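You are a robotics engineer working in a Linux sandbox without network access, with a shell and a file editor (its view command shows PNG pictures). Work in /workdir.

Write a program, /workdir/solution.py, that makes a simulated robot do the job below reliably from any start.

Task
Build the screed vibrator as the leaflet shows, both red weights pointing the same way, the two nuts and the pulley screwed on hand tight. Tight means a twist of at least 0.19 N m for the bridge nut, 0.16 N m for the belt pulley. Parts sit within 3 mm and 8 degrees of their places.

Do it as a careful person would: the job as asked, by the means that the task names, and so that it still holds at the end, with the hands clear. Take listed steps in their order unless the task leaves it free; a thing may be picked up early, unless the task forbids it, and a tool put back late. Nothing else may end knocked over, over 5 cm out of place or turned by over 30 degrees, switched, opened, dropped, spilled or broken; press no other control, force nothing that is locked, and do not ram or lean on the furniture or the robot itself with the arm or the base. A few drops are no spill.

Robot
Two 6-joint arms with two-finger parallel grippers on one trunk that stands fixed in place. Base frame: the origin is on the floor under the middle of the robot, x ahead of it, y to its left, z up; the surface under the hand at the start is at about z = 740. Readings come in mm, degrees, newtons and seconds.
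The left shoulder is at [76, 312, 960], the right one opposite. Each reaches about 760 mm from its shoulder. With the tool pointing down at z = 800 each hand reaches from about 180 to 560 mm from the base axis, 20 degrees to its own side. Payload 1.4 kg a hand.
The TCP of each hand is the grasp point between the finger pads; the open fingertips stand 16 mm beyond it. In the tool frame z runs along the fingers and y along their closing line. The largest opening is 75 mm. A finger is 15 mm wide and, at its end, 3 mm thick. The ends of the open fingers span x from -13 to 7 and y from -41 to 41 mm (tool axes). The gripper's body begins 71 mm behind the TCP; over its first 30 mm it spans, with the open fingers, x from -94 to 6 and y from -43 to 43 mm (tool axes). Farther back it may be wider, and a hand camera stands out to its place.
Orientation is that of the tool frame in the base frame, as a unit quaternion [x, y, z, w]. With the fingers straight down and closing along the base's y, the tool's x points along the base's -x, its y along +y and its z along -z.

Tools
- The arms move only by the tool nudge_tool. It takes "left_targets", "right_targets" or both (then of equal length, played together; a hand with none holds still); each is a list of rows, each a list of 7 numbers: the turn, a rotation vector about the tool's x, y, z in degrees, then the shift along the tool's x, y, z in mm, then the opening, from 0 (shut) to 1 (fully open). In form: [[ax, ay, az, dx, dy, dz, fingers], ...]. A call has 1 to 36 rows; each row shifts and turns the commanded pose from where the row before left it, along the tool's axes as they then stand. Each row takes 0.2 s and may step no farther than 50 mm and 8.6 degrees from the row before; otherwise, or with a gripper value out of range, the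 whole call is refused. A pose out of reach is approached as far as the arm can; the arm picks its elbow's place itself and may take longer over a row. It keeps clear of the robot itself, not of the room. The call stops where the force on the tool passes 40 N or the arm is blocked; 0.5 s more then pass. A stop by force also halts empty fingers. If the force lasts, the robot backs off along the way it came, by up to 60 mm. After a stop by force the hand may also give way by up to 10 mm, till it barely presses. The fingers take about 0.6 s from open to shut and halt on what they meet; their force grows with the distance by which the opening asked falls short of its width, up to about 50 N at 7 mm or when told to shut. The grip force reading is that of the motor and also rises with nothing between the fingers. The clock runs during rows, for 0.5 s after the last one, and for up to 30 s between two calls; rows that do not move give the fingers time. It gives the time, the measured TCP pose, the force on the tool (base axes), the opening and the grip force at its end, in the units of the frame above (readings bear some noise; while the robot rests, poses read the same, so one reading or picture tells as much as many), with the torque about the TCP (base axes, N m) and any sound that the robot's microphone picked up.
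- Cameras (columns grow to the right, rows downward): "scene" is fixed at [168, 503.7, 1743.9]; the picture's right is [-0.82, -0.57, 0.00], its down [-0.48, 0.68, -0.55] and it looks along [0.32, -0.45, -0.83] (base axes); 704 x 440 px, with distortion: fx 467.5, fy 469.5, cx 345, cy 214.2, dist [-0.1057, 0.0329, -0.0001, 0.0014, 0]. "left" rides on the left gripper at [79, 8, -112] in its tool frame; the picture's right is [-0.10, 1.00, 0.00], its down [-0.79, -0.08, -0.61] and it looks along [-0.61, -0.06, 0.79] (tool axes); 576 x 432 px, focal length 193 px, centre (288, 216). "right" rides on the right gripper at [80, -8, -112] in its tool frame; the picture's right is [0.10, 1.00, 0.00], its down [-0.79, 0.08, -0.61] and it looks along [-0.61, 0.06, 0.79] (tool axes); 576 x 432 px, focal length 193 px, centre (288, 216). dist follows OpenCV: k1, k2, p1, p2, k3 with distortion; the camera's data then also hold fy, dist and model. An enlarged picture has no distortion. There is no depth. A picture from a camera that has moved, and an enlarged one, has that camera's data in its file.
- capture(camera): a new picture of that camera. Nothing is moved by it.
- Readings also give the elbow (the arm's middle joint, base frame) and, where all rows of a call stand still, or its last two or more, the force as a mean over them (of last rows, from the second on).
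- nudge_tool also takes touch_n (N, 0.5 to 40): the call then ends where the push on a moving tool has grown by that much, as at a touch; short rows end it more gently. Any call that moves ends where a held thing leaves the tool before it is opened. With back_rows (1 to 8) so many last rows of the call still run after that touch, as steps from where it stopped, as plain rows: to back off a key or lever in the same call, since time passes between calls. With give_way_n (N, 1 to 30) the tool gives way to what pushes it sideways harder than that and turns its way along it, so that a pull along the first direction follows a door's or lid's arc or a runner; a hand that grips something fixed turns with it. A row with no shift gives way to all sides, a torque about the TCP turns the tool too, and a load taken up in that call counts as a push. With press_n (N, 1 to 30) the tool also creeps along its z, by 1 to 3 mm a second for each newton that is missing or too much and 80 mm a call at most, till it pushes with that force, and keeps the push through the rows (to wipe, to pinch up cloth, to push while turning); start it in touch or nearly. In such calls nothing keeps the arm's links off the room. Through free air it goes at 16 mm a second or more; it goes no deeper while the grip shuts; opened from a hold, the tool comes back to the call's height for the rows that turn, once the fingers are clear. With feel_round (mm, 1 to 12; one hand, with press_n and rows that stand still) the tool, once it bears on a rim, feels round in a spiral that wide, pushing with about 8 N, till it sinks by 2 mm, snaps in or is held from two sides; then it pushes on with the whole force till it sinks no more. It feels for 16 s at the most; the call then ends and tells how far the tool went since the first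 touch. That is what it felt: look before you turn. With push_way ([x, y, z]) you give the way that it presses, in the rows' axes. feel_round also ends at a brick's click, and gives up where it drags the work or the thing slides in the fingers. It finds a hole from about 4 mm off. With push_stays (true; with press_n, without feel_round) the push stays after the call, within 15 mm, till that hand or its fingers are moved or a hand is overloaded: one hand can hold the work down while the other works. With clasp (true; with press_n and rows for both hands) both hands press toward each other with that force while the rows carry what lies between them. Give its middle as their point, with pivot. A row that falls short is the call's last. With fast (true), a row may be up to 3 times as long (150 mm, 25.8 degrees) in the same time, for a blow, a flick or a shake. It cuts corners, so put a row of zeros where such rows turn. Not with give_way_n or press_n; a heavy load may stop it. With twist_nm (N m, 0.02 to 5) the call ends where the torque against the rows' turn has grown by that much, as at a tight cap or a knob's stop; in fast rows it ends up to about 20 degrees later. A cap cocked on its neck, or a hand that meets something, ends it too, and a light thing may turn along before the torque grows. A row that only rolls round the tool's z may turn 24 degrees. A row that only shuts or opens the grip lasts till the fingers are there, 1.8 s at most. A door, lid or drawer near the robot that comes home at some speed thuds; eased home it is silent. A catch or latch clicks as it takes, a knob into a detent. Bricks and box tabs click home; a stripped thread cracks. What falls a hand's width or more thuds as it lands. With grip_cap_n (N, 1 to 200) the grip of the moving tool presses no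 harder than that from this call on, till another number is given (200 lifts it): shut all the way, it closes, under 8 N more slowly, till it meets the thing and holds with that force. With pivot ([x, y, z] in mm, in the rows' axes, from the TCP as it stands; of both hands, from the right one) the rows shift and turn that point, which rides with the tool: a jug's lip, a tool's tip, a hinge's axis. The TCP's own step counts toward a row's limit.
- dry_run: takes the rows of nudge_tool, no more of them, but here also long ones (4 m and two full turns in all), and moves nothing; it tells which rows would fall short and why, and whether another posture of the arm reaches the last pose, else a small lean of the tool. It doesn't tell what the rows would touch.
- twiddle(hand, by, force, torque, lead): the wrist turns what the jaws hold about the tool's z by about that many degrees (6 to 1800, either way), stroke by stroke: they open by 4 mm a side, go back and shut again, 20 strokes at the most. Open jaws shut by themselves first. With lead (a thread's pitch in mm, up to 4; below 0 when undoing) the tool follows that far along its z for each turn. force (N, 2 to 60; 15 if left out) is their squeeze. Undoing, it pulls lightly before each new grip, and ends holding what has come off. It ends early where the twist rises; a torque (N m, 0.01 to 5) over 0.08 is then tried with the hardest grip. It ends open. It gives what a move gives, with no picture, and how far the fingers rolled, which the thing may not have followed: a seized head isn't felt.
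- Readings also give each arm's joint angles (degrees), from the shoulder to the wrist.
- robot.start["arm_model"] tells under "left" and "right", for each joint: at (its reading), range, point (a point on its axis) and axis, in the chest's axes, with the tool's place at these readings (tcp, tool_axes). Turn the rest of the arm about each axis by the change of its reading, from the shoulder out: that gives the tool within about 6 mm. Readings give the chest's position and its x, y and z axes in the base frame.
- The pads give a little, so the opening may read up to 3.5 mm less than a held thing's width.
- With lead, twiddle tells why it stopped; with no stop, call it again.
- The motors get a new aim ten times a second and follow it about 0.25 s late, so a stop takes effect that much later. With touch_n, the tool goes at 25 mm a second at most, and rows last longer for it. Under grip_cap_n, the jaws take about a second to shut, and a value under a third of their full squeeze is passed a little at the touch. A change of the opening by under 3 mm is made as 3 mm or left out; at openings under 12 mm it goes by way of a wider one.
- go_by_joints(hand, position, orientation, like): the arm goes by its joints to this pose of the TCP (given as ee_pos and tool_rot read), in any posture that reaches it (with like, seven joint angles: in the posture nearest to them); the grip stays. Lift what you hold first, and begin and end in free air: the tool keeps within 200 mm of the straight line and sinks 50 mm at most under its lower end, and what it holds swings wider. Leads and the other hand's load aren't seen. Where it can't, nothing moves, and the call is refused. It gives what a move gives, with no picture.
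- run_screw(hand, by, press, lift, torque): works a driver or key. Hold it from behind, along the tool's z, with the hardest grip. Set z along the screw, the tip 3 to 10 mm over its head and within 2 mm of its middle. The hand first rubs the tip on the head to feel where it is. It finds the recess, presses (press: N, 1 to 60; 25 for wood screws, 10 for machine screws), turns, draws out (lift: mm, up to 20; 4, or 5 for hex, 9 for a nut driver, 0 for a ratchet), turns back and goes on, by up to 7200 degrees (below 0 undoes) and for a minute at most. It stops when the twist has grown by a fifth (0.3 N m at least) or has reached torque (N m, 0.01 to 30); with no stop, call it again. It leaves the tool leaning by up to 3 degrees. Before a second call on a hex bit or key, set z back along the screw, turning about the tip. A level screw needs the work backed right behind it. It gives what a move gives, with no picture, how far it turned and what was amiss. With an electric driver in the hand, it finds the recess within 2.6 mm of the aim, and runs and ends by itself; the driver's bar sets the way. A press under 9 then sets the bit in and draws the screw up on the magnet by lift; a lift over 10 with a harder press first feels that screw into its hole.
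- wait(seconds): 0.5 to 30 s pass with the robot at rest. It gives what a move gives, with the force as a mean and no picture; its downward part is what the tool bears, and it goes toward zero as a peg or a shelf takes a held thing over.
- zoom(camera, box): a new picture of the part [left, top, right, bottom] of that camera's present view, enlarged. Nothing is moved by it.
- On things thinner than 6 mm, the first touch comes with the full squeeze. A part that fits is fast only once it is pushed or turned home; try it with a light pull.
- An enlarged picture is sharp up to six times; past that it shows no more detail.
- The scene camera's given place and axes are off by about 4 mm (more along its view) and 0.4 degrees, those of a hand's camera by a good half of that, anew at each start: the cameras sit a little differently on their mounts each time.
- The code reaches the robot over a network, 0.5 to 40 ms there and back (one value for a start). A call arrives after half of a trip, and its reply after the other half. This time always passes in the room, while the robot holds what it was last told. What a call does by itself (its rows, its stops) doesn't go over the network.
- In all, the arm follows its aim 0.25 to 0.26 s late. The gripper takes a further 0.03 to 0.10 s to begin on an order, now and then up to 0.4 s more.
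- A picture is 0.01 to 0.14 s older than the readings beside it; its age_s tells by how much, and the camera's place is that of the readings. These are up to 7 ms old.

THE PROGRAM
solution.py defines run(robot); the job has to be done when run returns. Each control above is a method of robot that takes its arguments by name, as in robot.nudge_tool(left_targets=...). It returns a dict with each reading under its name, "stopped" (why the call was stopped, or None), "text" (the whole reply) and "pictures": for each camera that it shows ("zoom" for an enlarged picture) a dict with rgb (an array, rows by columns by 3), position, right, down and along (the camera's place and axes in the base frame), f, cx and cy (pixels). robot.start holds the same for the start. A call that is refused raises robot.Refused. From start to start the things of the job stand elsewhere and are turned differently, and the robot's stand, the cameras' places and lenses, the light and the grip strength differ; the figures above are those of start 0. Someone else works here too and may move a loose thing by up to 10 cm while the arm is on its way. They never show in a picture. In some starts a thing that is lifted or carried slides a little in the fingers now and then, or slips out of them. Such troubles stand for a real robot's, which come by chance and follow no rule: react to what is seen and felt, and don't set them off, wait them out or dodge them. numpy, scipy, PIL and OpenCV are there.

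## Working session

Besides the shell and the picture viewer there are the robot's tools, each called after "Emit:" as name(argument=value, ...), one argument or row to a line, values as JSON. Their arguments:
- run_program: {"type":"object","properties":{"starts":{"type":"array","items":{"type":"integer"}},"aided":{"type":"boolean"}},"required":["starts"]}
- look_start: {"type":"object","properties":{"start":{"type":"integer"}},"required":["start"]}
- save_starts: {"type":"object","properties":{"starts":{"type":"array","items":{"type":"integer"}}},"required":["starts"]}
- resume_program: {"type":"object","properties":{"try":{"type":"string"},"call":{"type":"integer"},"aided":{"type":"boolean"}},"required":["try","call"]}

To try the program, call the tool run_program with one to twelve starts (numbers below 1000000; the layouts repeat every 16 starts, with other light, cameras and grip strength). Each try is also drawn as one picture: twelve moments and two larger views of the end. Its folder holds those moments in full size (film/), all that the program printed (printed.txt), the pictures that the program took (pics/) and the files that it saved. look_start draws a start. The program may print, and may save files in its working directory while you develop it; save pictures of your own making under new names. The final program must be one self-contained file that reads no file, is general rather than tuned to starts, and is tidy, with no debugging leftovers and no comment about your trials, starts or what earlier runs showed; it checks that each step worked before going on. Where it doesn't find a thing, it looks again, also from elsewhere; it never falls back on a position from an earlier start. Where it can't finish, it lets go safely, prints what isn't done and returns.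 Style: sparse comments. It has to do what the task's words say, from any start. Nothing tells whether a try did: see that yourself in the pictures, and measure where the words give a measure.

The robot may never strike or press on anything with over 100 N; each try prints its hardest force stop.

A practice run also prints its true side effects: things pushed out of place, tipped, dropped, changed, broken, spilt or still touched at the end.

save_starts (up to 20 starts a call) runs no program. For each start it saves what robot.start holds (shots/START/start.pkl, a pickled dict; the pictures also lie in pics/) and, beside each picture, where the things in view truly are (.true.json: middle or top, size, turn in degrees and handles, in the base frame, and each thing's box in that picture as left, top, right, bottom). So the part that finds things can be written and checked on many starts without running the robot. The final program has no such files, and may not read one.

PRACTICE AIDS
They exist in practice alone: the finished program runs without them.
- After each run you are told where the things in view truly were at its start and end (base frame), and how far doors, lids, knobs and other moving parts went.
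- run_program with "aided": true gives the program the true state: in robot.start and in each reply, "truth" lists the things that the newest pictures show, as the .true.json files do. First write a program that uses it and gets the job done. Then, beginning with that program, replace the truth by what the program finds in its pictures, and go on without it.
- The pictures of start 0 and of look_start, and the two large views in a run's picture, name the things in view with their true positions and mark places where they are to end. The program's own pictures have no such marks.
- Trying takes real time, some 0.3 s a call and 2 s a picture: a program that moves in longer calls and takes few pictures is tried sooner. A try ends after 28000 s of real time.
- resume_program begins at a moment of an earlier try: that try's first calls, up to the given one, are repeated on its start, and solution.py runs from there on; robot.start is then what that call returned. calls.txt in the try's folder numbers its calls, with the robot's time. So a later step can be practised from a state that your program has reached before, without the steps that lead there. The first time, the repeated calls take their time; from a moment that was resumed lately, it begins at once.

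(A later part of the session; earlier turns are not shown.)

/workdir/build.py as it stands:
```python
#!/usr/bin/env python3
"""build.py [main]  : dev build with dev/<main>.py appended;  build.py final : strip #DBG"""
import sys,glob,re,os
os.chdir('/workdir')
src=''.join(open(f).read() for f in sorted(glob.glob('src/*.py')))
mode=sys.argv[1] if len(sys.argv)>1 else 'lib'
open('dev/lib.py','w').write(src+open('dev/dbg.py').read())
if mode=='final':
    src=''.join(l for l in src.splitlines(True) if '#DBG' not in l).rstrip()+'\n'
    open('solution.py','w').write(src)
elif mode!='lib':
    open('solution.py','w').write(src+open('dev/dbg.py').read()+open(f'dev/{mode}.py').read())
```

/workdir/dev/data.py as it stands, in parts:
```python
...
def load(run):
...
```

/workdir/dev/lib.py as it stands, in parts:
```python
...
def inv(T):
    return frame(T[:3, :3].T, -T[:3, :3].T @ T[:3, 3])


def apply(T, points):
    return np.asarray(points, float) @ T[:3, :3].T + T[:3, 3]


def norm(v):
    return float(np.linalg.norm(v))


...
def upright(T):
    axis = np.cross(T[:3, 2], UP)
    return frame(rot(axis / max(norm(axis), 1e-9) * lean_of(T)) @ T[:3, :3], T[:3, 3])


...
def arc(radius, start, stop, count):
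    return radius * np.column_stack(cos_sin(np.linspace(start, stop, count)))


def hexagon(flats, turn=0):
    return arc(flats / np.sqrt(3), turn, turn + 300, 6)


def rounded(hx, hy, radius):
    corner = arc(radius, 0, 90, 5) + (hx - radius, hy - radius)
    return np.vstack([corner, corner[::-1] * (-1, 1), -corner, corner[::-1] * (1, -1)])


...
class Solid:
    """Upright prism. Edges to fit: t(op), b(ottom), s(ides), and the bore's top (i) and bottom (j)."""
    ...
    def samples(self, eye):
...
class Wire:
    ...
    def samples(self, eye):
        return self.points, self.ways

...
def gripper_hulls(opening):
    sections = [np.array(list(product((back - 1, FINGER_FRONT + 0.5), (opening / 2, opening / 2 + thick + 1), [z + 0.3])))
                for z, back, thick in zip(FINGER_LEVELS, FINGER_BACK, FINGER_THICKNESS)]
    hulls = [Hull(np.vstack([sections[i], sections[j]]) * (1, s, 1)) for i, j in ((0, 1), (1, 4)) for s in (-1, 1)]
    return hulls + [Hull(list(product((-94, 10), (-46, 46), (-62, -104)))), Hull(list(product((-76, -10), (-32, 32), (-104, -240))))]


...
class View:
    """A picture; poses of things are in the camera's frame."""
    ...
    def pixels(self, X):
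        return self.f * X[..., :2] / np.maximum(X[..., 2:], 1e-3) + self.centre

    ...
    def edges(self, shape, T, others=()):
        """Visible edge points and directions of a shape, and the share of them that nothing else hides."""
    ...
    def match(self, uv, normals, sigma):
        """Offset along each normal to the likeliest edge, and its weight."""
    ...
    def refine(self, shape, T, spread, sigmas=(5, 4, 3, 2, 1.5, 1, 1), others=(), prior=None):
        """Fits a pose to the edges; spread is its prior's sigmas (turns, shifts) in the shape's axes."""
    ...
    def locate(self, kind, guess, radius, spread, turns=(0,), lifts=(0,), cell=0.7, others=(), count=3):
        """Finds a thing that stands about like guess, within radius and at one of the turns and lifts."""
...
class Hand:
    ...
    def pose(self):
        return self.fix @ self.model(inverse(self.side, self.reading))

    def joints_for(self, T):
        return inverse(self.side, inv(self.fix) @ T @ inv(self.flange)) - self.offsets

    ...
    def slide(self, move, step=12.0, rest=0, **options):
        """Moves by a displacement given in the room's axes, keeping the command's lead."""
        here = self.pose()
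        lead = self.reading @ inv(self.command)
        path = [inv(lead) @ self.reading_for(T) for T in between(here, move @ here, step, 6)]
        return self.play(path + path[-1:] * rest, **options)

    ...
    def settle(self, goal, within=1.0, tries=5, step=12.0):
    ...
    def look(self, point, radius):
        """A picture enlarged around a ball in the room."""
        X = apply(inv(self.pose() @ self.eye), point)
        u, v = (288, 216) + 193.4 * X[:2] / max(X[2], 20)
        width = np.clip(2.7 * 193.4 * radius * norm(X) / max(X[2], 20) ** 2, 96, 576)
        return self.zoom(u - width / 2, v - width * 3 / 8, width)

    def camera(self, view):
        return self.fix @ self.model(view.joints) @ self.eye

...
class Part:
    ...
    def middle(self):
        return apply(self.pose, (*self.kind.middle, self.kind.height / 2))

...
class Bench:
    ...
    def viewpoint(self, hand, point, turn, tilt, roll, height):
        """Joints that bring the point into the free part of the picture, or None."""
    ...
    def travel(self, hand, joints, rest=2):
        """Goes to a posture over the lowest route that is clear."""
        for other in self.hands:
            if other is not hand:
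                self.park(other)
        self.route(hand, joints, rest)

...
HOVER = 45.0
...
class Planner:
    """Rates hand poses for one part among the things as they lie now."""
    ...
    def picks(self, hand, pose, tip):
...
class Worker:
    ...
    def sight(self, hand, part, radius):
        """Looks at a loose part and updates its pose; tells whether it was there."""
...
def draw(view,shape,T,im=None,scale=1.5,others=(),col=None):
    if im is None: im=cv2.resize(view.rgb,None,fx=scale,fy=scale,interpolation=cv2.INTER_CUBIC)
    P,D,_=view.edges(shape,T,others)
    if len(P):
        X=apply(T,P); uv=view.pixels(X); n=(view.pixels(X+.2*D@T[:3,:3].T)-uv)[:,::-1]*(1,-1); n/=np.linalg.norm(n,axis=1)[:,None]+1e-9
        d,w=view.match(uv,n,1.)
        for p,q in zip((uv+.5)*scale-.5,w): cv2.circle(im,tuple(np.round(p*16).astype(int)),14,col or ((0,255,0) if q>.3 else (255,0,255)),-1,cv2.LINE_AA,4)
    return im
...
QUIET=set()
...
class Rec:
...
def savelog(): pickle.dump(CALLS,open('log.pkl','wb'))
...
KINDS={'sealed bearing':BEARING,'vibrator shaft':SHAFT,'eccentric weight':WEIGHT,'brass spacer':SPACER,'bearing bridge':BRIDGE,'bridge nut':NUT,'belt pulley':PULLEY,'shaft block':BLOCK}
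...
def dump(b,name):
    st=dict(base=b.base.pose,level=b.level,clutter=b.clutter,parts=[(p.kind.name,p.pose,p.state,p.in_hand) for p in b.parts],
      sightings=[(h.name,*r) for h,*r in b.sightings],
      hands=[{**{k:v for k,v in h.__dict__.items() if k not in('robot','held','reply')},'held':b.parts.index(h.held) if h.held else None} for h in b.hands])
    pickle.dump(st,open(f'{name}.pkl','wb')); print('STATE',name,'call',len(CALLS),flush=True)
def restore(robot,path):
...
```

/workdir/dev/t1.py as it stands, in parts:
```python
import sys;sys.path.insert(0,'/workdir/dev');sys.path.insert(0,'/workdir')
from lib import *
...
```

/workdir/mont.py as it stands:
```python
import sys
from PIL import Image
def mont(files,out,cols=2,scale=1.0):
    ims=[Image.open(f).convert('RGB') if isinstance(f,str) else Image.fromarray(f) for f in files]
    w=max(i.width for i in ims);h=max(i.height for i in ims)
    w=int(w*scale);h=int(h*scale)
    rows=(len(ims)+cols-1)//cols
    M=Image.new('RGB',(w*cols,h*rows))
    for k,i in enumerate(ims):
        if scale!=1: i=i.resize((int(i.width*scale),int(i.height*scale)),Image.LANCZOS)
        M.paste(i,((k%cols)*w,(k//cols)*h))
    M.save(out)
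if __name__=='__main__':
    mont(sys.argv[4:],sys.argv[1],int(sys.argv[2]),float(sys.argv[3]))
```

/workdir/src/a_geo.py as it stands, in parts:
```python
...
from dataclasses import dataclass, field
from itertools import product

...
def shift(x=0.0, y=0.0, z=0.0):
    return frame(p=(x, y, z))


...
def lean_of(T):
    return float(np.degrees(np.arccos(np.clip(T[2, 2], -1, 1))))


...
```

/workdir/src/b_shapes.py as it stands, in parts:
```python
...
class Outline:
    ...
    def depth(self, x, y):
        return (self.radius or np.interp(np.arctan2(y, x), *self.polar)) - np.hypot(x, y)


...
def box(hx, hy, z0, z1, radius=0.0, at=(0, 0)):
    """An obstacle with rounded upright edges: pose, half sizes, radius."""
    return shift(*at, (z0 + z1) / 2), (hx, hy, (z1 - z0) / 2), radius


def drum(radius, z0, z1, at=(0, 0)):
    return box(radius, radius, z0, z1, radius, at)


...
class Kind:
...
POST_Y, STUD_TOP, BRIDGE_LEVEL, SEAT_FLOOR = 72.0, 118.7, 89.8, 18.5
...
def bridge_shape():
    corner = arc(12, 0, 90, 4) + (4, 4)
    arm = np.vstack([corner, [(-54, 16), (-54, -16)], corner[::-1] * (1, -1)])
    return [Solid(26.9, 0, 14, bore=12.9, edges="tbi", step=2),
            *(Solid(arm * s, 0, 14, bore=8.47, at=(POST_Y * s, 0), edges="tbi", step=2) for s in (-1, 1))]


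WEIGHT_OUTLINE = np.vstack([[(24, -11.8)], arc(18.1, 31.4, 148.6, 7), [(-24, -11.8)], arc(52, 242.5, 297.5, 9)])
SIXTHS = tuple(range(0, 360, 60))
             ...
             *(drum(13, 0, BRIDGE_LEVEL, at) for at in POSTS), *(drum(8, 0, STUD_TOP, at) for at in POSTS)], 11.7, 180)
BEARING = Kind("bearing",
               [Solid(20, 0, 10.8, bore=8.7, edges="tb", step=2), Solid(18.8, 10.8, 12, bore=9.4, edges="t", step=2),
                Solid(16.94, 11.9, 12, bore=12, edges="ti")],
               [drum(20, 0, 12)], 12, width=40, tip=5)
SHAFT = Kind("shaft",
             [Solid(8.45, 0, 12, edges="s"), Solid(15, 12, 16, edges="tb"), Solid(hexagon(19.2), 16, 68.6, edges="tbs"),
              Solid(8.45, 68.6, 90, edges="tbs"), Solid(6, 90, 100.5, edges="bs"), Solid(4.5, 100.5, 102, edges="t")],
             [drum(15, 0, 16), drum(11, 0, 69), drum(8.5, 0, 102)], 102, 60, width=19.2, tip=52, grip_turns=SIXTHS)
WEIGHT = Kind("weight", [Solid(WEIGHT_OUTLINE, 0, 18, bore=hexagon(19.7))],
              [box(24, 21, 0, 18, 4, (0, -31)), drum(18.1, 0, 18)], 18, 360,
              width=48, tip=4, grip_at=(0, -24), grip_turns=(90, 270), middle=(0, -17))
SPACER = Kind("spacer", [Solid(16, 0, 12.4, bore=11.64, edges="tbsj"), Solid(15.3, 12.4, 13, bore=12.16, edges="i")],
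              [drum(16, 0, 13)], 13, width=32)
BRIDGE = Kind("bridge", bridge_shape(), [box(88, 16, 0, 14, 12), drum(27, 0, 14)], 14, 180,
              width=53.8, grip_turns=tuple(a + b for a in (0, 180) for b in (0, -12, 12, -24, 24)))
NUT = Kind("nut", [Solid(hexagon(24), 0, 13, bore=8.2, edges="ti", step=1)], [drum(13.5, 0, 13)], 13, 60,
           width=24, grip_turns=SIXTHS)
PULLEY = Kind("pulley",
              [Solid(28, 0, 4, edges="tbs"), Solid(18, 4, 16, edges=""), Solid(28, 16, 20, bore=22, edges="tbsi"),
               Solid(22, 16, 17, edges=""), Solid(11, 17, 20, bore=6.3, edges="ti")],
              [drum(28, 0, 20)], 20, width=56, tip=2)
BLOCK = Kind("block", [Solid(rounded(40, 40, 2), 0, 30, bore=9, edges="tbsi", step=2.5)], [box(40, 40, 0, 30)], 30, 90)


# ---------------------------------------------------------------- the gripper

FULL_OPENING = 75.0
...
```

View /workdir/v/a.png

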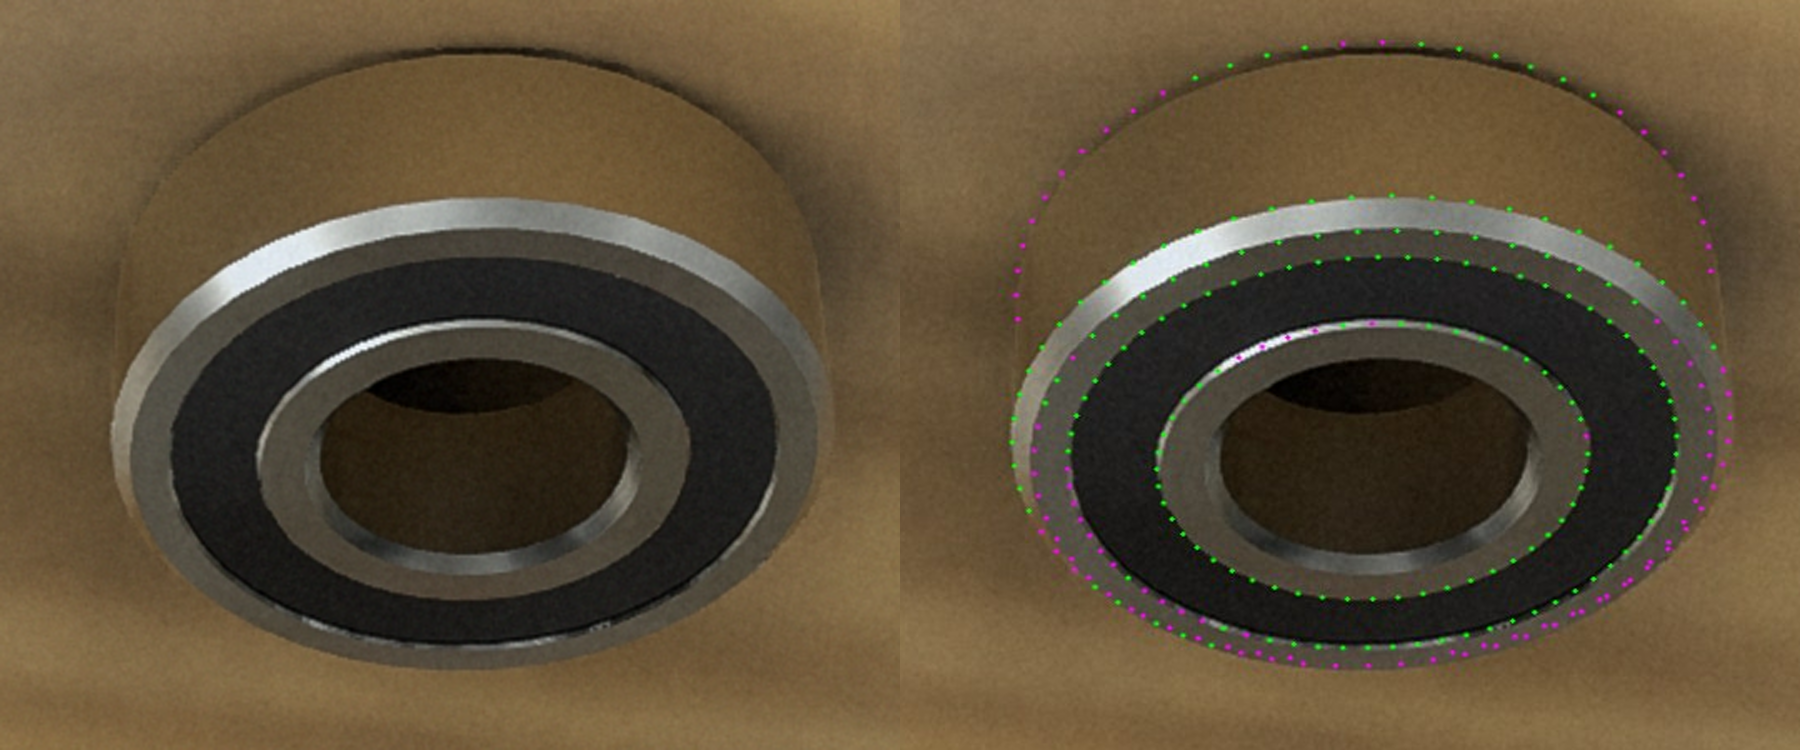

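```bash
cd /workdir && cat > dev/m4.py <<'E'
def run(robot):
    robot=Rec(robot); QUIET.update(['cal','base','yellow','fingers','orient','sight'])
    V=[]
    try:
        b=restore(robot,'/workdir/runs/009_start0/s0.pkl'); w=Worker(b)
        for i in (0,1,3,7,8,2,4,6,9,10):
            part=b.parts[i]; k=part.kind
            for tilt in (8,22,36):
                if k is BLOCK:
                    h=b.hands[0]; q=b.viewpoint(h,part.middle(),0,tilt,0,130); b.travel(h,q); vs=[h.look(part.middle(),75)]
                    V+=[(i,k.name,v.rgb,v.f,v.centre,h.camera(v),h.eye,h.opening,part.pose) for v in vs]; continue
                P=Planner(b,part); c=[p for h in b.hands for p in P.picks(h,part.pose,k.tip) if abs(180-lean_of(p.grip)-tilt)<1]
                if not c: continue
                plan=max(c,key=lambda p:p.score); h=plan.hand; h.jaws=75
                b.travel(h,h.joints_for(shift(z=HOVER)@part.pose@plan.grip))
                w.sight(h,part,25)
                for rise in (HOVER,k.height-k.tip+6 if k is not SHAFT else 20):
                    h.settle(shift(z=rise)@part.pose@plan.grip,2.5)
                    v=h.look(part.middle(),max(k.radius,k.height/2)+6)
                    V.append((i,k.name,v.rgb,v.f,v.centre,h.camera(v),h.eye,h.opening,part.pose))
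                h.slide(shift(z=HOVER-rise))
    finally: savelog(); pickle.dump(V,open('close.pkl','wb')); print(len(V))
E
python3 build.py m4
```

```text
(no output)
```

Emit:
resume_program(
  try="009_start0",
  call=40,
)

```text
start 0: the program ran to its end; ended at 302 s after 223 calls; force stops 0; side effects: none; picture: runs/012_start0/film.png
truly, at the start (base frame, mm): sealed bearing middle [527.0, 433.0, 746.0], turned -153.0 degrees; vibrator shaft middle [502.0, 280.0, 791.0], turned -90.0 degrees; eccentric weight middle [395.0, 4.0, 749.0], turned -145.0 degrees; brass spacer middle [337.0, 166.0, 746.0], turned -17.0 degrees; eccentric weight middle [433.0, -167.0, 749.0], turned 69.0 degrees; sealed bearing middle [712.0, 381.0, 746.0], turned 69.0 degrees; bearing bridge middle [572.0, -321.0, 747.0], turned 118.0 degrees; bridge nut middle [421.0, 115.0, 746.0], turned 77.0 degrees; bridge nut middle [514.0, 329.0, 746.0], turned 152.0 degrees; belt pulley middle [401.0, -424.0, 750.0], turned -50.0 degrees
truly, at the end (base frame, mm): sealed bearing middle [527.0, 433.0, 746.0], turned -153.0 degrees; vibrator shaft middle [502.0, 280.0, 791.0], turned -90.0 degrees; eccentric weight middle [395.0, 4.0, 749.0], turned -145.0 degrees; brass spacer middle [337.0, 166.0, 746.0], turned -17.0 degrees; eccentric weight middle [433.0, -167.0, 749.0], turned 69.0 degrees; sealed bearing middle [712.0, 381.0, 746.0], turned 69.0 degrees; bearing bridge middle [572.0, -321.0, 747.0], turned 118.0 degrees; bridge nut middle [514.0, 329.0, 746.0], turned 152.0 degrees; belt pulley middle [401.0, -424.0, 750.0], turned -50.0 degrees; shaft block middle [600.0, 250.0, 755.0], turned -90.0 degrees; leaflet middle [847.0, 6.0,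 873.0], turned -92.0 degrees
55
```

```bash
cd /workdir && python3 - <<'E'
import pickle,glob
from mont import mont
V=pickle.load(open(glob.glob('runs/012*/close.pkl')[0],'rb'))
print([(v[0],v[1]) for v in V])
last={}
for v in V: last[v[1]]=v
s=[v for v in V if v[1]=='shaft']
mont([v[2] for v in last.values()]+[s[1][2]],'v/a.png',3,1)
E
```

```text
[(0, 'bearing'), (0, 'bearing'), (0, 'bearing'), (0, 'bearing'), (0, 'bearing'), (0, 'bearing'), (1, 'shaft'), (1, 'shaft'), (1, 'shaft'), (1, 'shaft'), (1, 'shaft'), (1, 'shaft'), (3, 'spacer'), (3, 'spacer'), (3, 'spacer'), (3, 'spacer'), (3, 'spacer'), (3, 'spacer'), (7, 'nut'), (7, 'nut'), (7, 'nut'), (7, 'nut'), (7, 'nut'), (7, 'nut'), (8, 'nut'), (8, 'nut'), (8, 'nut'), (8, 'nut'), (2, 'weight'), (2, 'weight'), (2, 'weight'), (2, 'weight'), (2, 'weight'), (2, 'weight'), (4, 'weight'), (4, 'weight'), (4, 'weight'), (4, 'weight'), (4, 'weight'), (4, 'weight'), (6, 'bridge'), (6, 'bridge'), (6, 'bridge'), (6, 'bridge'), (6, 'bridge'), (6, 'bridge'), (9, 'pulley'), (9, 'pulley'), (9, 'pulley'), (9, 'pulley'), (9, 'pulley'), (9, 'pulley'), (10, 'block'), (10, 'block'), (10, 'block')]
```

View /workdir/v/a.png

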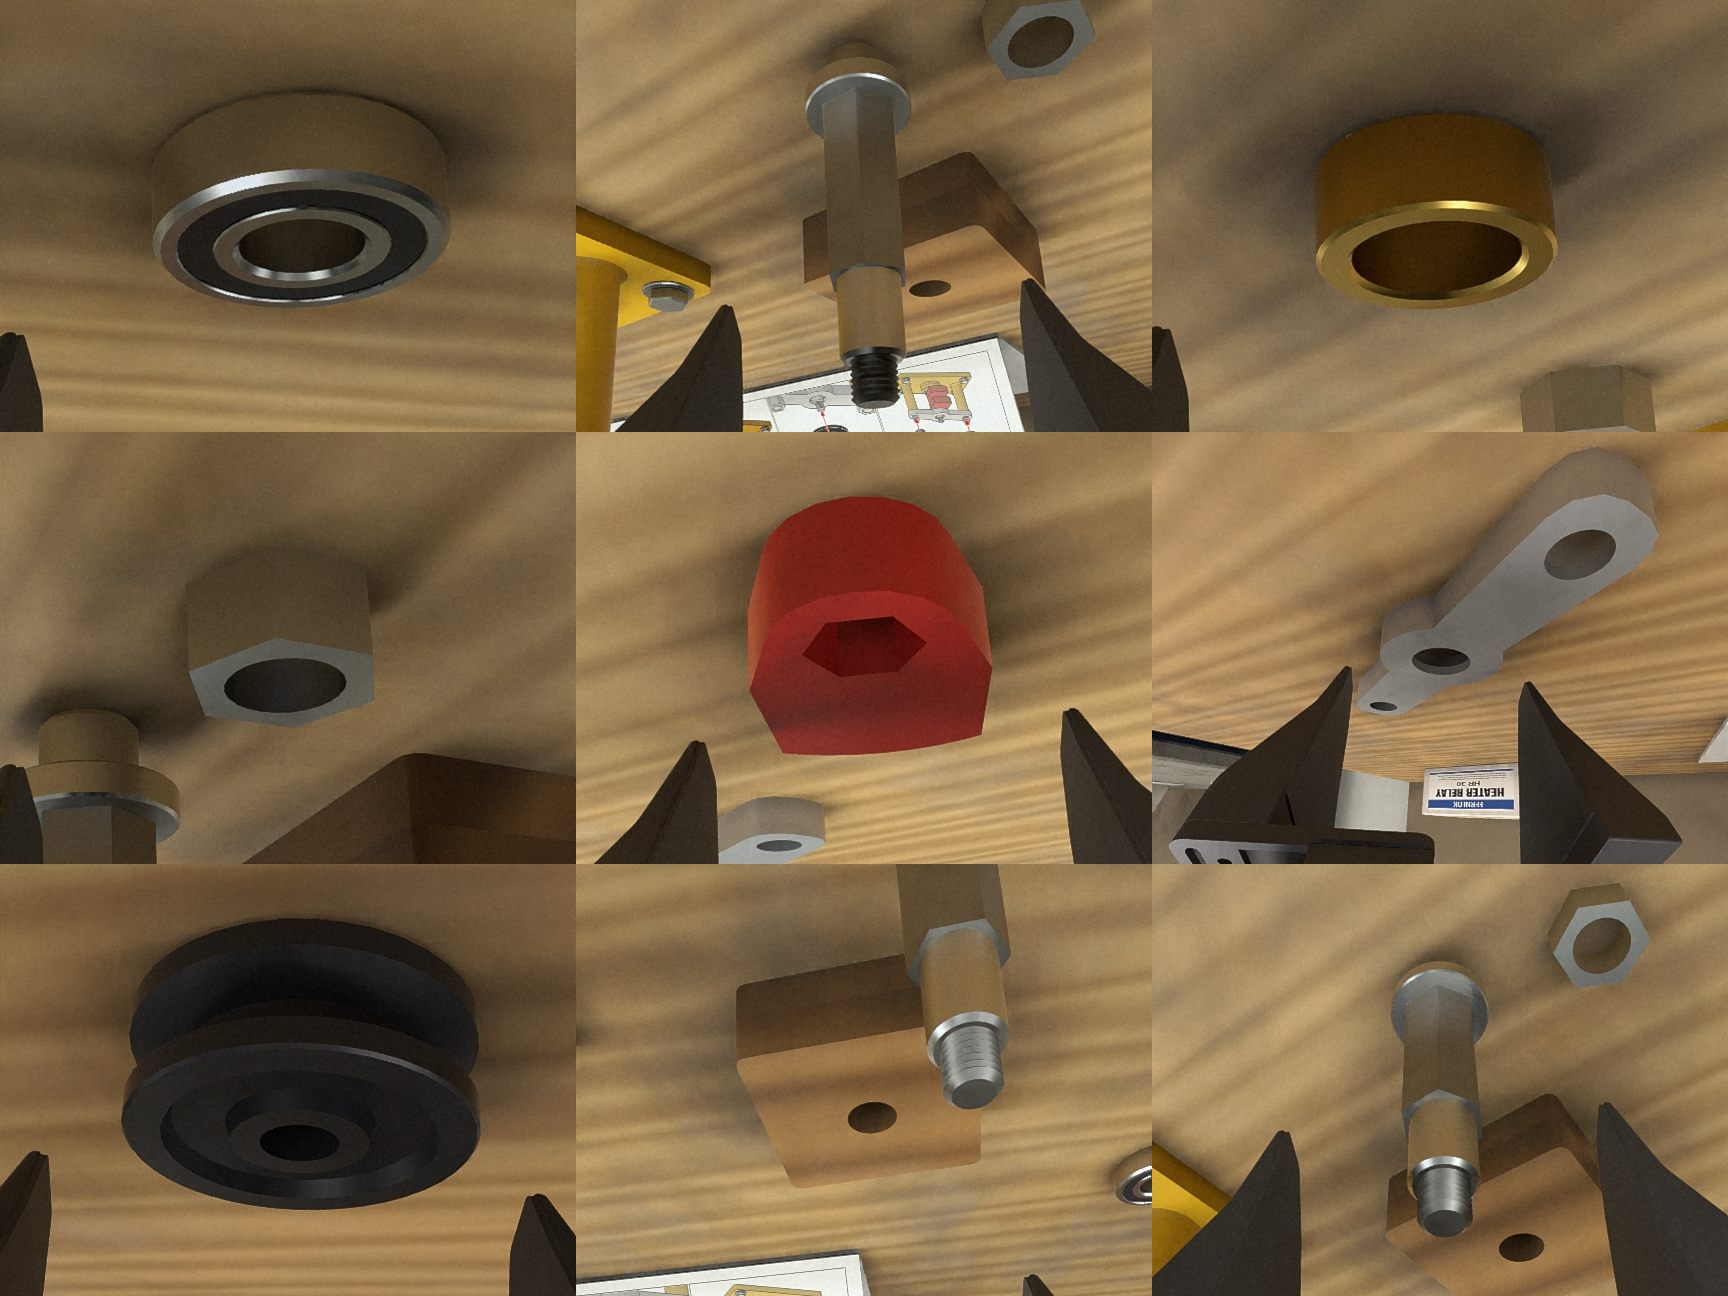

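```bash
cd /workdir && cat > dev/t2.py <<'E'
import sys;sys.path.insert(0,'/workdir/dev');sys.path.insert(0,'/workdir')
from lib import *
from mont import mont
def mkview(rgb,f,c): return View(dict(rgb=rgb,f=f,cx=c[0]+.5,cy=c[1]+.5,right=[1,0,0],down=[0,1,0],along=[0,0,1],position=[0,0,0]))
def allp(S,eye): return np.vstack([b.samples(eye)[0] for b in S])
def bundle(V,mk,G,free,sigs=(3,2,1.5,1,1)):
    for sg in sigs:
        S=mk(type('g',(),G)); Ss=[mk(type('g',(),{**G,k:G[k]+1e-4})) for k in free]; H=np.eye(len(free))*2;b=np.zeros(len(free))
        for v in V:
            f=v.refine(S,v.M,v.spread,(sg,sg),prior=v.prior); v.M,v.q=f.pose,f.quality; T=v.M; eye=inv(T)[:3,3]
            P,D,_=v.edges(S,T); A=allp(S,eye); idx=[np.argmin(((A-p)**2).sum(1)) for p in P]
            X=apply(T,P); uv=v.pixels(X); nn=(v.pixels(X+.2*D@T[:3,:3].T)-uv)[:,::-1]*(1,-1); nn/=np.linalg.norm(nn,axis=1)[:,None]
            d,w=v.match(uv,nn,sg); w=w/(1+(d/sg)**2)
            g=np.c_[nn,-(nn*X[:,:2]).sum(1)/X[:,2]]*v.f/X[:,2:]@T[:3,:3]; J=np.c_[np.radians(np.cross(P,g)),g]
            K=[]
            for s in Ss:
                B=allp(s,eye); K.append(((B[idx]-P)*g).sum(1)/1e-4 if len(B)==len(A) else np.zeros(len(P)))
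            K=np.array(K).T; H0=np.diag(1/np.square(v.spread))*4
            Ai=np.linalg.inv(J.T@(J*w[:,None])+H0); B=K.T@(J*w[:,None])
            H+=K.T@(K*w[:,None])-B@Ai@B.T; b+=K.T@(w*d)-B@Ai@(J.T@(w*d))
        for k,x in zip(free,np.linalg.solve(H,b)): G[k]=round(float(G[k]+x),2)
def bearing(g): return [Solid(20,0,12-g.c,bore=8.7,edges='t',step=2),Solid(g.o,12-g.c,12,bore=g.b+.01,edges='t',step=2),Solid(g.r1,11.9,12,bore=g.r2,edges='ti'),Solid(g.r2-.5,12-g.c,12,bore=g.b,edges='i')]
def spacer(g): return [Solid(16,g.z0,13-g.c,bore=11.6,edges='tbs'),Solid(g.o,13-g.c,13,bore=g.b,edges='ti')]
def shaft(g): return [Solid(8.45,0,12,edges=''),Solid(15,12,g.z2,edges='t'),Solid(g.rc,g.z2,g.z22,edges='t'),Solid(hexagon(g.af),g.z22,g.z3,edges='tbs'),Solid(g.r,g.z3+g.dz,g.z4,edges='tbs'),Solid(g.rt,g.z4,100.5,edges='s'),Solid(g.rf,100.5,g.top,edges='t')]
def nut(g): return [Solid(hexagon(24),0,13,bore=g.b,edges='ti',step=1)]
def weight(g): return [Solid(np.vstack([[(24,-g.k)],arc(g.r,g.a,180-g.a,7),[(-24,-g.k)],arc(g.R,270-np.degrees(np.arcsin(24/g.R)),270+np.degrees(np.arcsin(24/g.R)),9)]),0,g.h,bore=hexagon(g.af))]
def bridge(g):
    corner=arc(g.c,0,90,4)+(g.L-72-g.c,g.w-g.c); arm=np.vstack([corner,[(-54,g.w),(-54,-g.w)],corner[::-1]*(1,-1)])
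    return [Solid(g.R,0,g.h,bore=g.b,edges='tbi',step=2),*(Solid(arm*s,0,g.h,bore=g.e,at=(72*s,0),edges='tbi',step=2) for s in(-1,1))]
def pulley(g): return [Solid(28,g.z0,g.f,edges='tbs'),Solid(18,g.f,g.f2,edges=''),Solid(28,g.f2,g.h-g.c,bore=22,edges='bs'),Solid(g.o,g.h-g.c,g.h,bore=g.r1,edges='ti'),Solid(22,16,17,edges=''),Solid(g.r2,17,g.h2,bore=g.b,edges='ti')]
def block(g): return [Solid(rounded(g.h,g.h,g.c),0,g.z,bore=g.b,edges='tbi',step=2.5)]
J=dict(bearing=(bearing,dict(c=1,o=19,b=9.5,r1=16.9,r2=12)),spacer=(spacer,dict(z0=.8,c=.8,o=15.2,b=12.3)),
 shaft=(shaft,dict(z2=15.2,z22=16,rc=14.2,af=19,z3=68,dz=.7,r=8.45,z4=89,rt=5.8,rf=4.5,top=102)),nut=(nut,dict(b=8.2)),
 weight=(weight,dict(k=11.8,r=18.1,a=31.4,R=52,h=18,af=19.7)),bridge=(bridge,dict(c=12,L=88,w=16,R=26.9,h=14,b=12.9,e=8.47)),
 pulley=(pulley,dict(z0=.6,f=4,f2=16,h=20,c=.6,o=27.4,r1=22,r2=11,h2=20,b=6.3)),block=(block,dict(h=40,c=3,z=30,b=9)))
D=pickle.load(open(glob.glob('/workdir/runs/012*/close.pkl')[0],'rb')); ims=[]
for name in sys.argv[1:]:
    mk,G=J[name]; K=[k for k in KINDS.values() if k.name==name][0]; V=[]
    for i,n,rgb,f,c,cam,eye,op,pose in D:
        if n!=name: continue
        v=mkview(rgb,f,c); v.blockers=[(gripper_hulls(op),inv(eye))]; v.cam=cam; v.spread=(.4,.4,5,5,5,3)
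        K.shape=mk(type('g',(),G))
        v.M=v.locate(K,inv(cam)@pose,8 if name!='block' else 25,v.spread,range(0,60,6) if name in('shaft','nut') else (-4,0,4),(-2,0,2),.5).pose
        v.prior=inv(cam)@upright(cam@v.M); V.append(v)
    for _ in range(2): bundle(V,mk,G,[k for k in G if (name,k) not in [('shaft','z22'),('pulley','h')]])
    print(name,G,'\n',np.array([v.q for v in V]),'\n',np.array([(v.cam@v.M)[2,3] for v in V]),np.array([lean_of(v.cam@v.M) for v in V]))
    ims+=[draw(v,mk(type('g',(),G)),v.M,scale=1.2)[30:490,70:640] for v in (V[min(3,len(V)-1)],)]
mont(ims,'/workdir/v/a.png',3)
E
python3 dev/t2.py bearing spacer shaft nut weight bridge pulley block
```

```text
bearing {'c': 0.85, 'o': 18.86, 'b': 9.28, 'r1': 16.75, 'r2': 12.03} 
 [0.73 0.76 0.77 0.76 0.72 0.73] 
 [739.3  739.3  739.64 739.73 740.62 739.99] [0.15 0.2  0.21 0.23 0.15 0.15]
spacer {'z0': 0.56, 'c': 0.65, 'o': 15.37, 'b': 12.15} 
 [0.8  0.81 0.8  0.75 0.81 0.8 ] 
 [739.32 739.15 739.72 739.51 739.55 739.59] [0.09 0.05 0.04 0.06 0.13 0.14]
shaft {'z2': 15.17, 'z22': 16, 'rc': 14.6, 'af': 19.12, 'z3': 67.08, 'dz': 0.04, 'r': 8.33, 'z4': 87.76, 'rt': 5.89, 'rf': 4.43, 'top': 100.29} 
 [0.76 0.75 0.76 0.79 0.81 0.81] 
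 [741.9  741.15 741.25 740.84 741.36 740.69] [0.19 0.2  0.12 0.17 0.14 0.19]
nut {'b': 8.23} 
 [1.   1.   0.99 1.   0.98 0.93 0.98 0.88 0.98 0.92] 
 [740.08 740.28 742.33 741.22 742.65 741.3  739.63 740.01 739.38 738.83] [0.05 0.05 0.09 0.15 0.18 0.17 0.14 0.11 0.13 0.15]
weight {'k': 11.82, 'r': 18.07, 'a': 30.07, 'R': 52.03, 'h': 17.93, 'af': 19.67} 
 [1.   0.99 0.97 1.   1.   1.   0.88 0.9  0.94 0.96 0.94 0.92] 
 [741.07 740.44 740.85 740.2  740.32 740.32 738.57 737.6  738.83 738.55 742.74 742.78] [0.14 0.1  0.19 0.16 0.27 0.25 0.32 0.4  0.36 0.43 0.23 0.39]
bridge {'c': 12.05, 'L': 88.02, 'w': 16.0, 'R': 26.87, 'h': 14.03, 'b': 12.84, 'e': 8.47} 
 [0.77 0.77 0.78 0.78 0.78 0.75] 
 [736.68 736.98 737.81 737.28 738.36 737.36] [0.17 0.2  0.3  0.36 0.37 0.41]
pulley {'z0': 0.38, 'f': 4.38, 'f2': 15.39, 'h': 20, 'c': 0.6, 'o': 27.52, 'r1': 21.98, 'r2': 11.03, 'h2': 20.01, 'b': 6.34} 
 [0.75 0.77 0.82 0.78 0.81 0.78] 
 [738.41 737.81 738.32 737.87 738.66 739.1 ] [0.64 0.73 0.81 0.89 0.87 0.85]
block {'h': 40.05, 'c': 4.33, 'z': 29.86, 'b': 9.05} 
 [0.86 0.88 0.76] 
 [739.7  740.26 740.16] [0.06 0.08 0.11]
```

View /workdir/v/a.png

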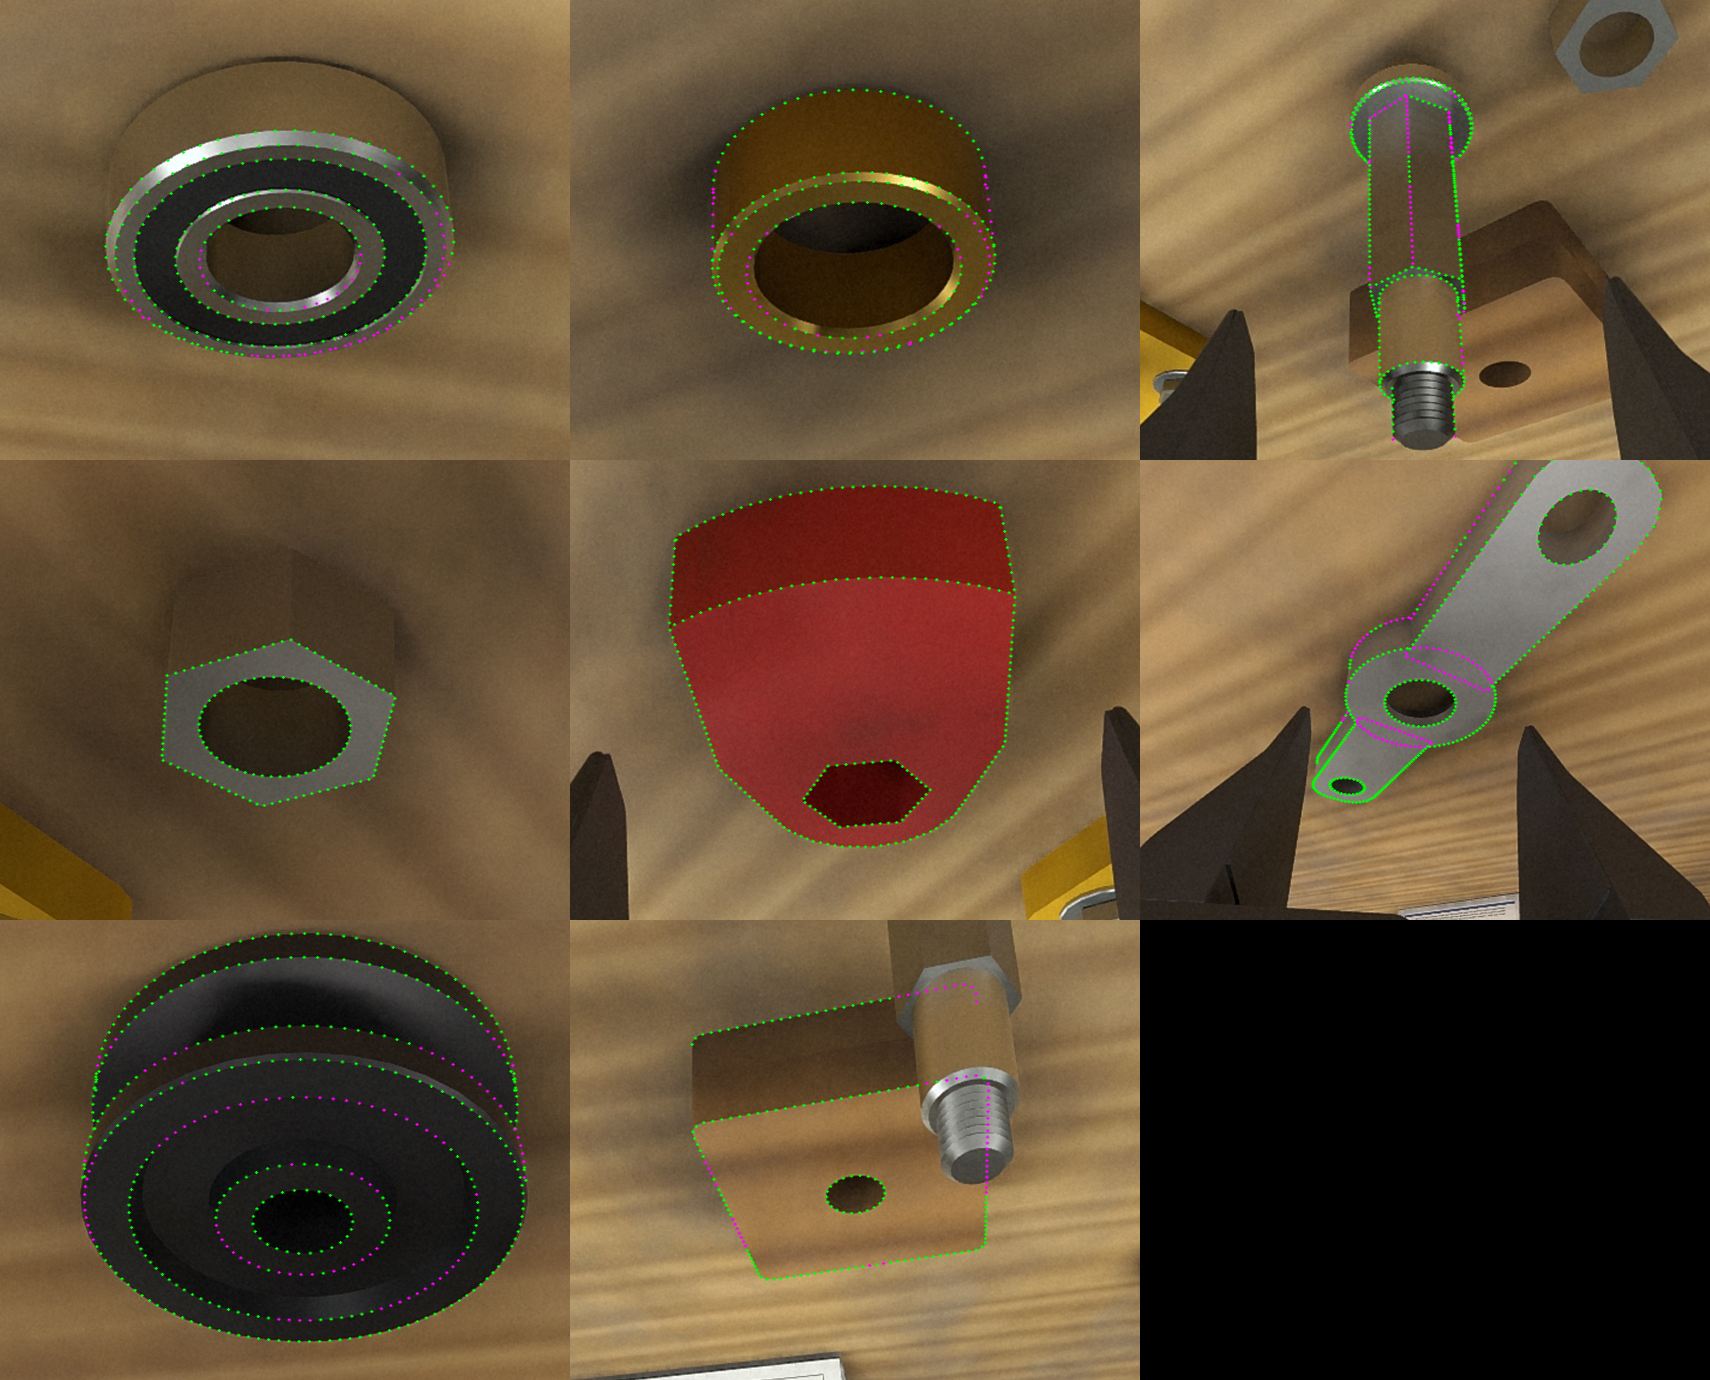

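```bash
cd /workdir && sed -i "s/^def shaft(g):.*/def shaft(g): return [Solid(8.45,0,13,edges=''),Solid(15,13,g.z2,edges='t'),Solid(g.rc,g.z2,g.z22,edges=''),Solid(hexagon(g.af),g.z22,g.z3,edges='tbs'),Solid(g.r,g.z3,g.z4,edges='tbs'),Solid(g.rt,g.z4+1,g.top-1.5,edges='s'),Solid(g.rf,g.top-1.5,102,edges='t')]/; s/dict(z2=15.2,z22=16,rc=14.2,af=19,z3=68,dz=.7,r=8.45,z4=89,rt=5.8,rf=4.5,top=102)/dict(z2=16.2,z22=17,rc=14.3,af=19.1,z3=68,r=8.4,z4=88.8,rt=5.9,rf=4.5,top=102)/; s/('shaft','z22')/('shaft','top'),('shaft','rc')/" dev/t2.py && python3 dev/t2.py shaft
```

```text
shaft {'z2': 17.16, 'z22': 17.85, 'rc': 14.3, 'af': 19.12, 'z3': 69.11, 'r': 8.33, 'z4': 89.78, 'rt': 5.89, 'rf': 4.42, 'top': 102} 
 [0.76 0.77 0.76 0.78 0.81 0.79] 
 [740.08 739.26 739.39 738.94 739.48 738.7 ] [0.17 0.19 0.12 0.15 0.14 0.2 ]
```

```bash
cd /workdir && python3 - <<'E'
import re
p='src/b_shapes.py';s=open(p).read()
a=s.index('BEARING = Kind(');b=s.index('# ---------------------------------------------------------------- the gripper')
s=s[:a]+'''BEARING = Kind("bearing",
               [Solid(20, 0, 11.15, bore=8.7, edges="t", step=2), Solid(18.86, 11.15, 12, bore=9.3, edges="t", step=2),
                Solid(16.75, 11.9, 12, bore=12.03, edges="ti"), Solid(11.5, 11.15, 12, bore=9.28, edges="i")],
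               [drum(20, 0, 12)], 12, width=40, tip=5)
SHAFT = Kind("shaft",
             [Solid(8.35, 0, 12, edges=""), Solid(15, 12, 17.2, edges="t"), Solid(14.3, 17.2, 17.9, edges=""),
              Solid(hexagon(19.1), 17.9, 69.1, edges="tbs"), Solid(8.35, 69.1, 89.8, edges="tbs"),
              Solid(5.9, 90.8, 100.5, edges="s"), Solid(4.42, 100.5, 102, edges="t")],
             [drum(15, 0, 18), drum(11, 0, 69), drum(8.5, 0, 102)], 102, 60, width=19.1, tip=52, grip_turns=SIXTHS)
WEIGHT = Kind("weight", [Solid(WEIGHT_OUTLINE, 0, 18, bore=hexagon(19.67))],
              [box(24, 21, 0, 18, 4, (0, -31)), drum(18.1, 0, 18)], 18, 360,
              width=48, tip=4, grip_at=(0, -24), grip_turns=(90, 270), middle=(0, -17))
SPACER = Kind("spacer", [Solid(16, 0.56, 12.35, bore=11.6, edges="tb"), Solid(15.37, 12.35, 13, bore=12.15, edges="ti")],
              [drum(16, 0, 13)], 13, width=32)
BRIDGE = Kind("bridge", bridge_shape(), [box(88, 16, 0, 14, 12), drum(27, 0, 14)], 14, 180,
              width=53.8, grip_turns=tuple(a + b for a in (0, 180) for b in (0, -12, 12, -24, 24)))
NUT = Kind("nut", [Solid(hexagon(24), 0, 13, bore=8.23, edges="ti", step=1)], [drum(13.5, 0, 13)], 13, 60,
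           width=24, grip_turns=SIXTHS)
PULLEY = Kind("pulley",
              [Solid(28, 0.4, 4.4, edges="tbs"), Solid(18, 4.4, 15.4, edges=""), Solid(28, 15.4, 19.4, bore=22, edges="bs"),
               Solid(27.5, 19.4, 20, bore=22, edges="ti"), Solid(22, 16, 17, edges=""), Solid(11, 17, 20, bore=6.34, edges="ti")],
              [drum(28, 0, 20)], 20, width=56, tip=2)
BLOCK = Kind("block", [Solid(rounded(40, 40, 4.3), 0, 30, bore=9, edges="tbi", step=2.5)], [box(40, 40, 0, 30)], 30, 90)


'''+s[b:]
s=s.replace('''    return [Solid(26.9, 0, 14, bore=12.9, edges="tbi", step=2),
            *(Solid(arm * s, 0, 14, bore=8.47, at=(POST_Y * s, 0), edges="tbi", step=2) for s in (-1, 1))]
''','''    shape = [Solid(26.87, 0, 14, bore=12.85, edges="ti", step=2),
             *(Solid(arm * s, 0, 14, bore=8.47, at=(POST_Y * s, 0), edges="ti", step=2) for s in (-1, 1))]
    for body, other in permutations(shape, 2):
        outside = other.outer.depth(*(body.points[:, :2] - other.at).T) < 0
        body.points, body.ways = body.points[outside], body.ways[outside]
    return shape
''').replace("arc(18.1, 31.4, 148.6, 7)","arc(18.07, 30, 150, 7)")
open(p,'w').write(s)
p='src/a_geo.py';s=open(p).read()
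s=s.replace("import product","import permutations, product")
open(p,'w').write(s)
E
python3 build.py m2
```

```text
(no output)
```

Emit:
resume_program(
  try="009_start0",
  call=40,
)

```text
start 0: the program ran to its end; ended at 106 s after 50 calls; force stops 0; side effects: wj bearing1 is still touched; picture: runs/013_start0/film.png
truly, at the start (base frame, mm): sealed bearing middle [527.0, 433.0, 746.0], turned -153.0 degrees; vibrator shaft middle [502.0, 280.0, 791.0], turned -90.0 degrees; eccentric weight middle [395.0, 4.0, 749.0], turned -145.0 degrees; brass spacer middle [337.0, 166.0, 746.0], turned -17.0 degrees; eccentric weight middle [433.0, -167.0, 749.0], turned 69.0 degrees; sealed bearing middle [712.0, 381.0, 746.0], turned 69.0 degrees; bearing bridge middle [572.0, -321.0, 747.0], turned 118.0 degrees; bridge nut middle [421.0, 115.0, 746.0], turned 77.0 degrees; bridge nut middle [514.0, 329.0, 746.0], turned 152.0 degrees; belt pulley middle [401.0, -424.0, 750.0], turned -50.0 degrees
truly, at the end (base frame, mm): sealed bearing middle [519.0, 49.0, 774.0], turned 168.0 degrees; vibrator shaft middle [502.0, 280.0, 791.0], turned -90.0 degrees; eccentric weight middle [395.0, 4.0, 749.0], turned -145.0 degrees; brass spacer middle [337.0, 166.0, 746.0], turned -17.0 degrees; eccentric weight middle [433.0, -167.0, 749.0], turned 69.0 degrees; sealed bearing middle [712.0, 381.0, 746.0], turned 69.0 degrees; bearing bridge middle [572.0, -321.0, 747.0], turned 118.0 degrees; bridge nut middle [421.0, 115.0, 746.0], turned 77.0 degrees; bridge nut middle [514.0, 329.0, 746.0], turned 152.0 degrees; belt pulley middle [401.0, -424.0, 750.0], turned -50.0 degrees; shaft block middle [600.0, 250.0, 755.0], turned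 -90.0 degrees; leaflet middle [847.0, 6.0, 873.0], turned -92.0 degrees
[0] plan left 22.39 7.0 22.0 -21.23
[2] sight bearing 0.88 1.0 [ 5.47 -7.55 -0.15] 0.3
[6] sight bearing 0.71 1.0 [ 0.12 -0.41 -0.19] 0.51
[8] grip error [ 0.02 -0.02 -0.5 ] [-0.15  0.22 -0.25]
[11] held bearing 0.81 0.96 [-0.9   0.14  0.8 ] [-0.39  0.85  0.  ] 38.7
[13] held bearing 0.79 0.96 [ 0.61 -0.15  0.42] [-0.02 -0.28  0.  ] 38.7
[14] aim [ 1.7   0.21 12.36] [ 0.14 -0.5  -0.23]
[18] aim [-1.05 -0.46  0.02] [-0.17 -0.06  0.08]
[19] aim [-1.1  -0.23 19.07] [-0.23 -0.06  0.07]
[23] aim [ 1.25 -1.07 -1.81] [-0.16 -0.14  0.16]
[27] aim [ 1.79 -0.48 -3.81] [ 0.06 -0.44  0.05]
[31] aim [-0.43 -0.6   0.94] [-0.09  0.31 -0.09]
[35] aim [-0.27  1.03  1.75] [ 0.26  0.18 -0.41]
[39] aim [ 0.95  0.22 -1.03] [-0.02 -0.32 -0.08]
[43] aim [ 0.25  0.59 -1.19] [ 0.07 -0.16 -0.07]
[47] aim [0.59 0.49 0.15] [-0.29  0.08 -0.23]
STATE s1 call 50
```

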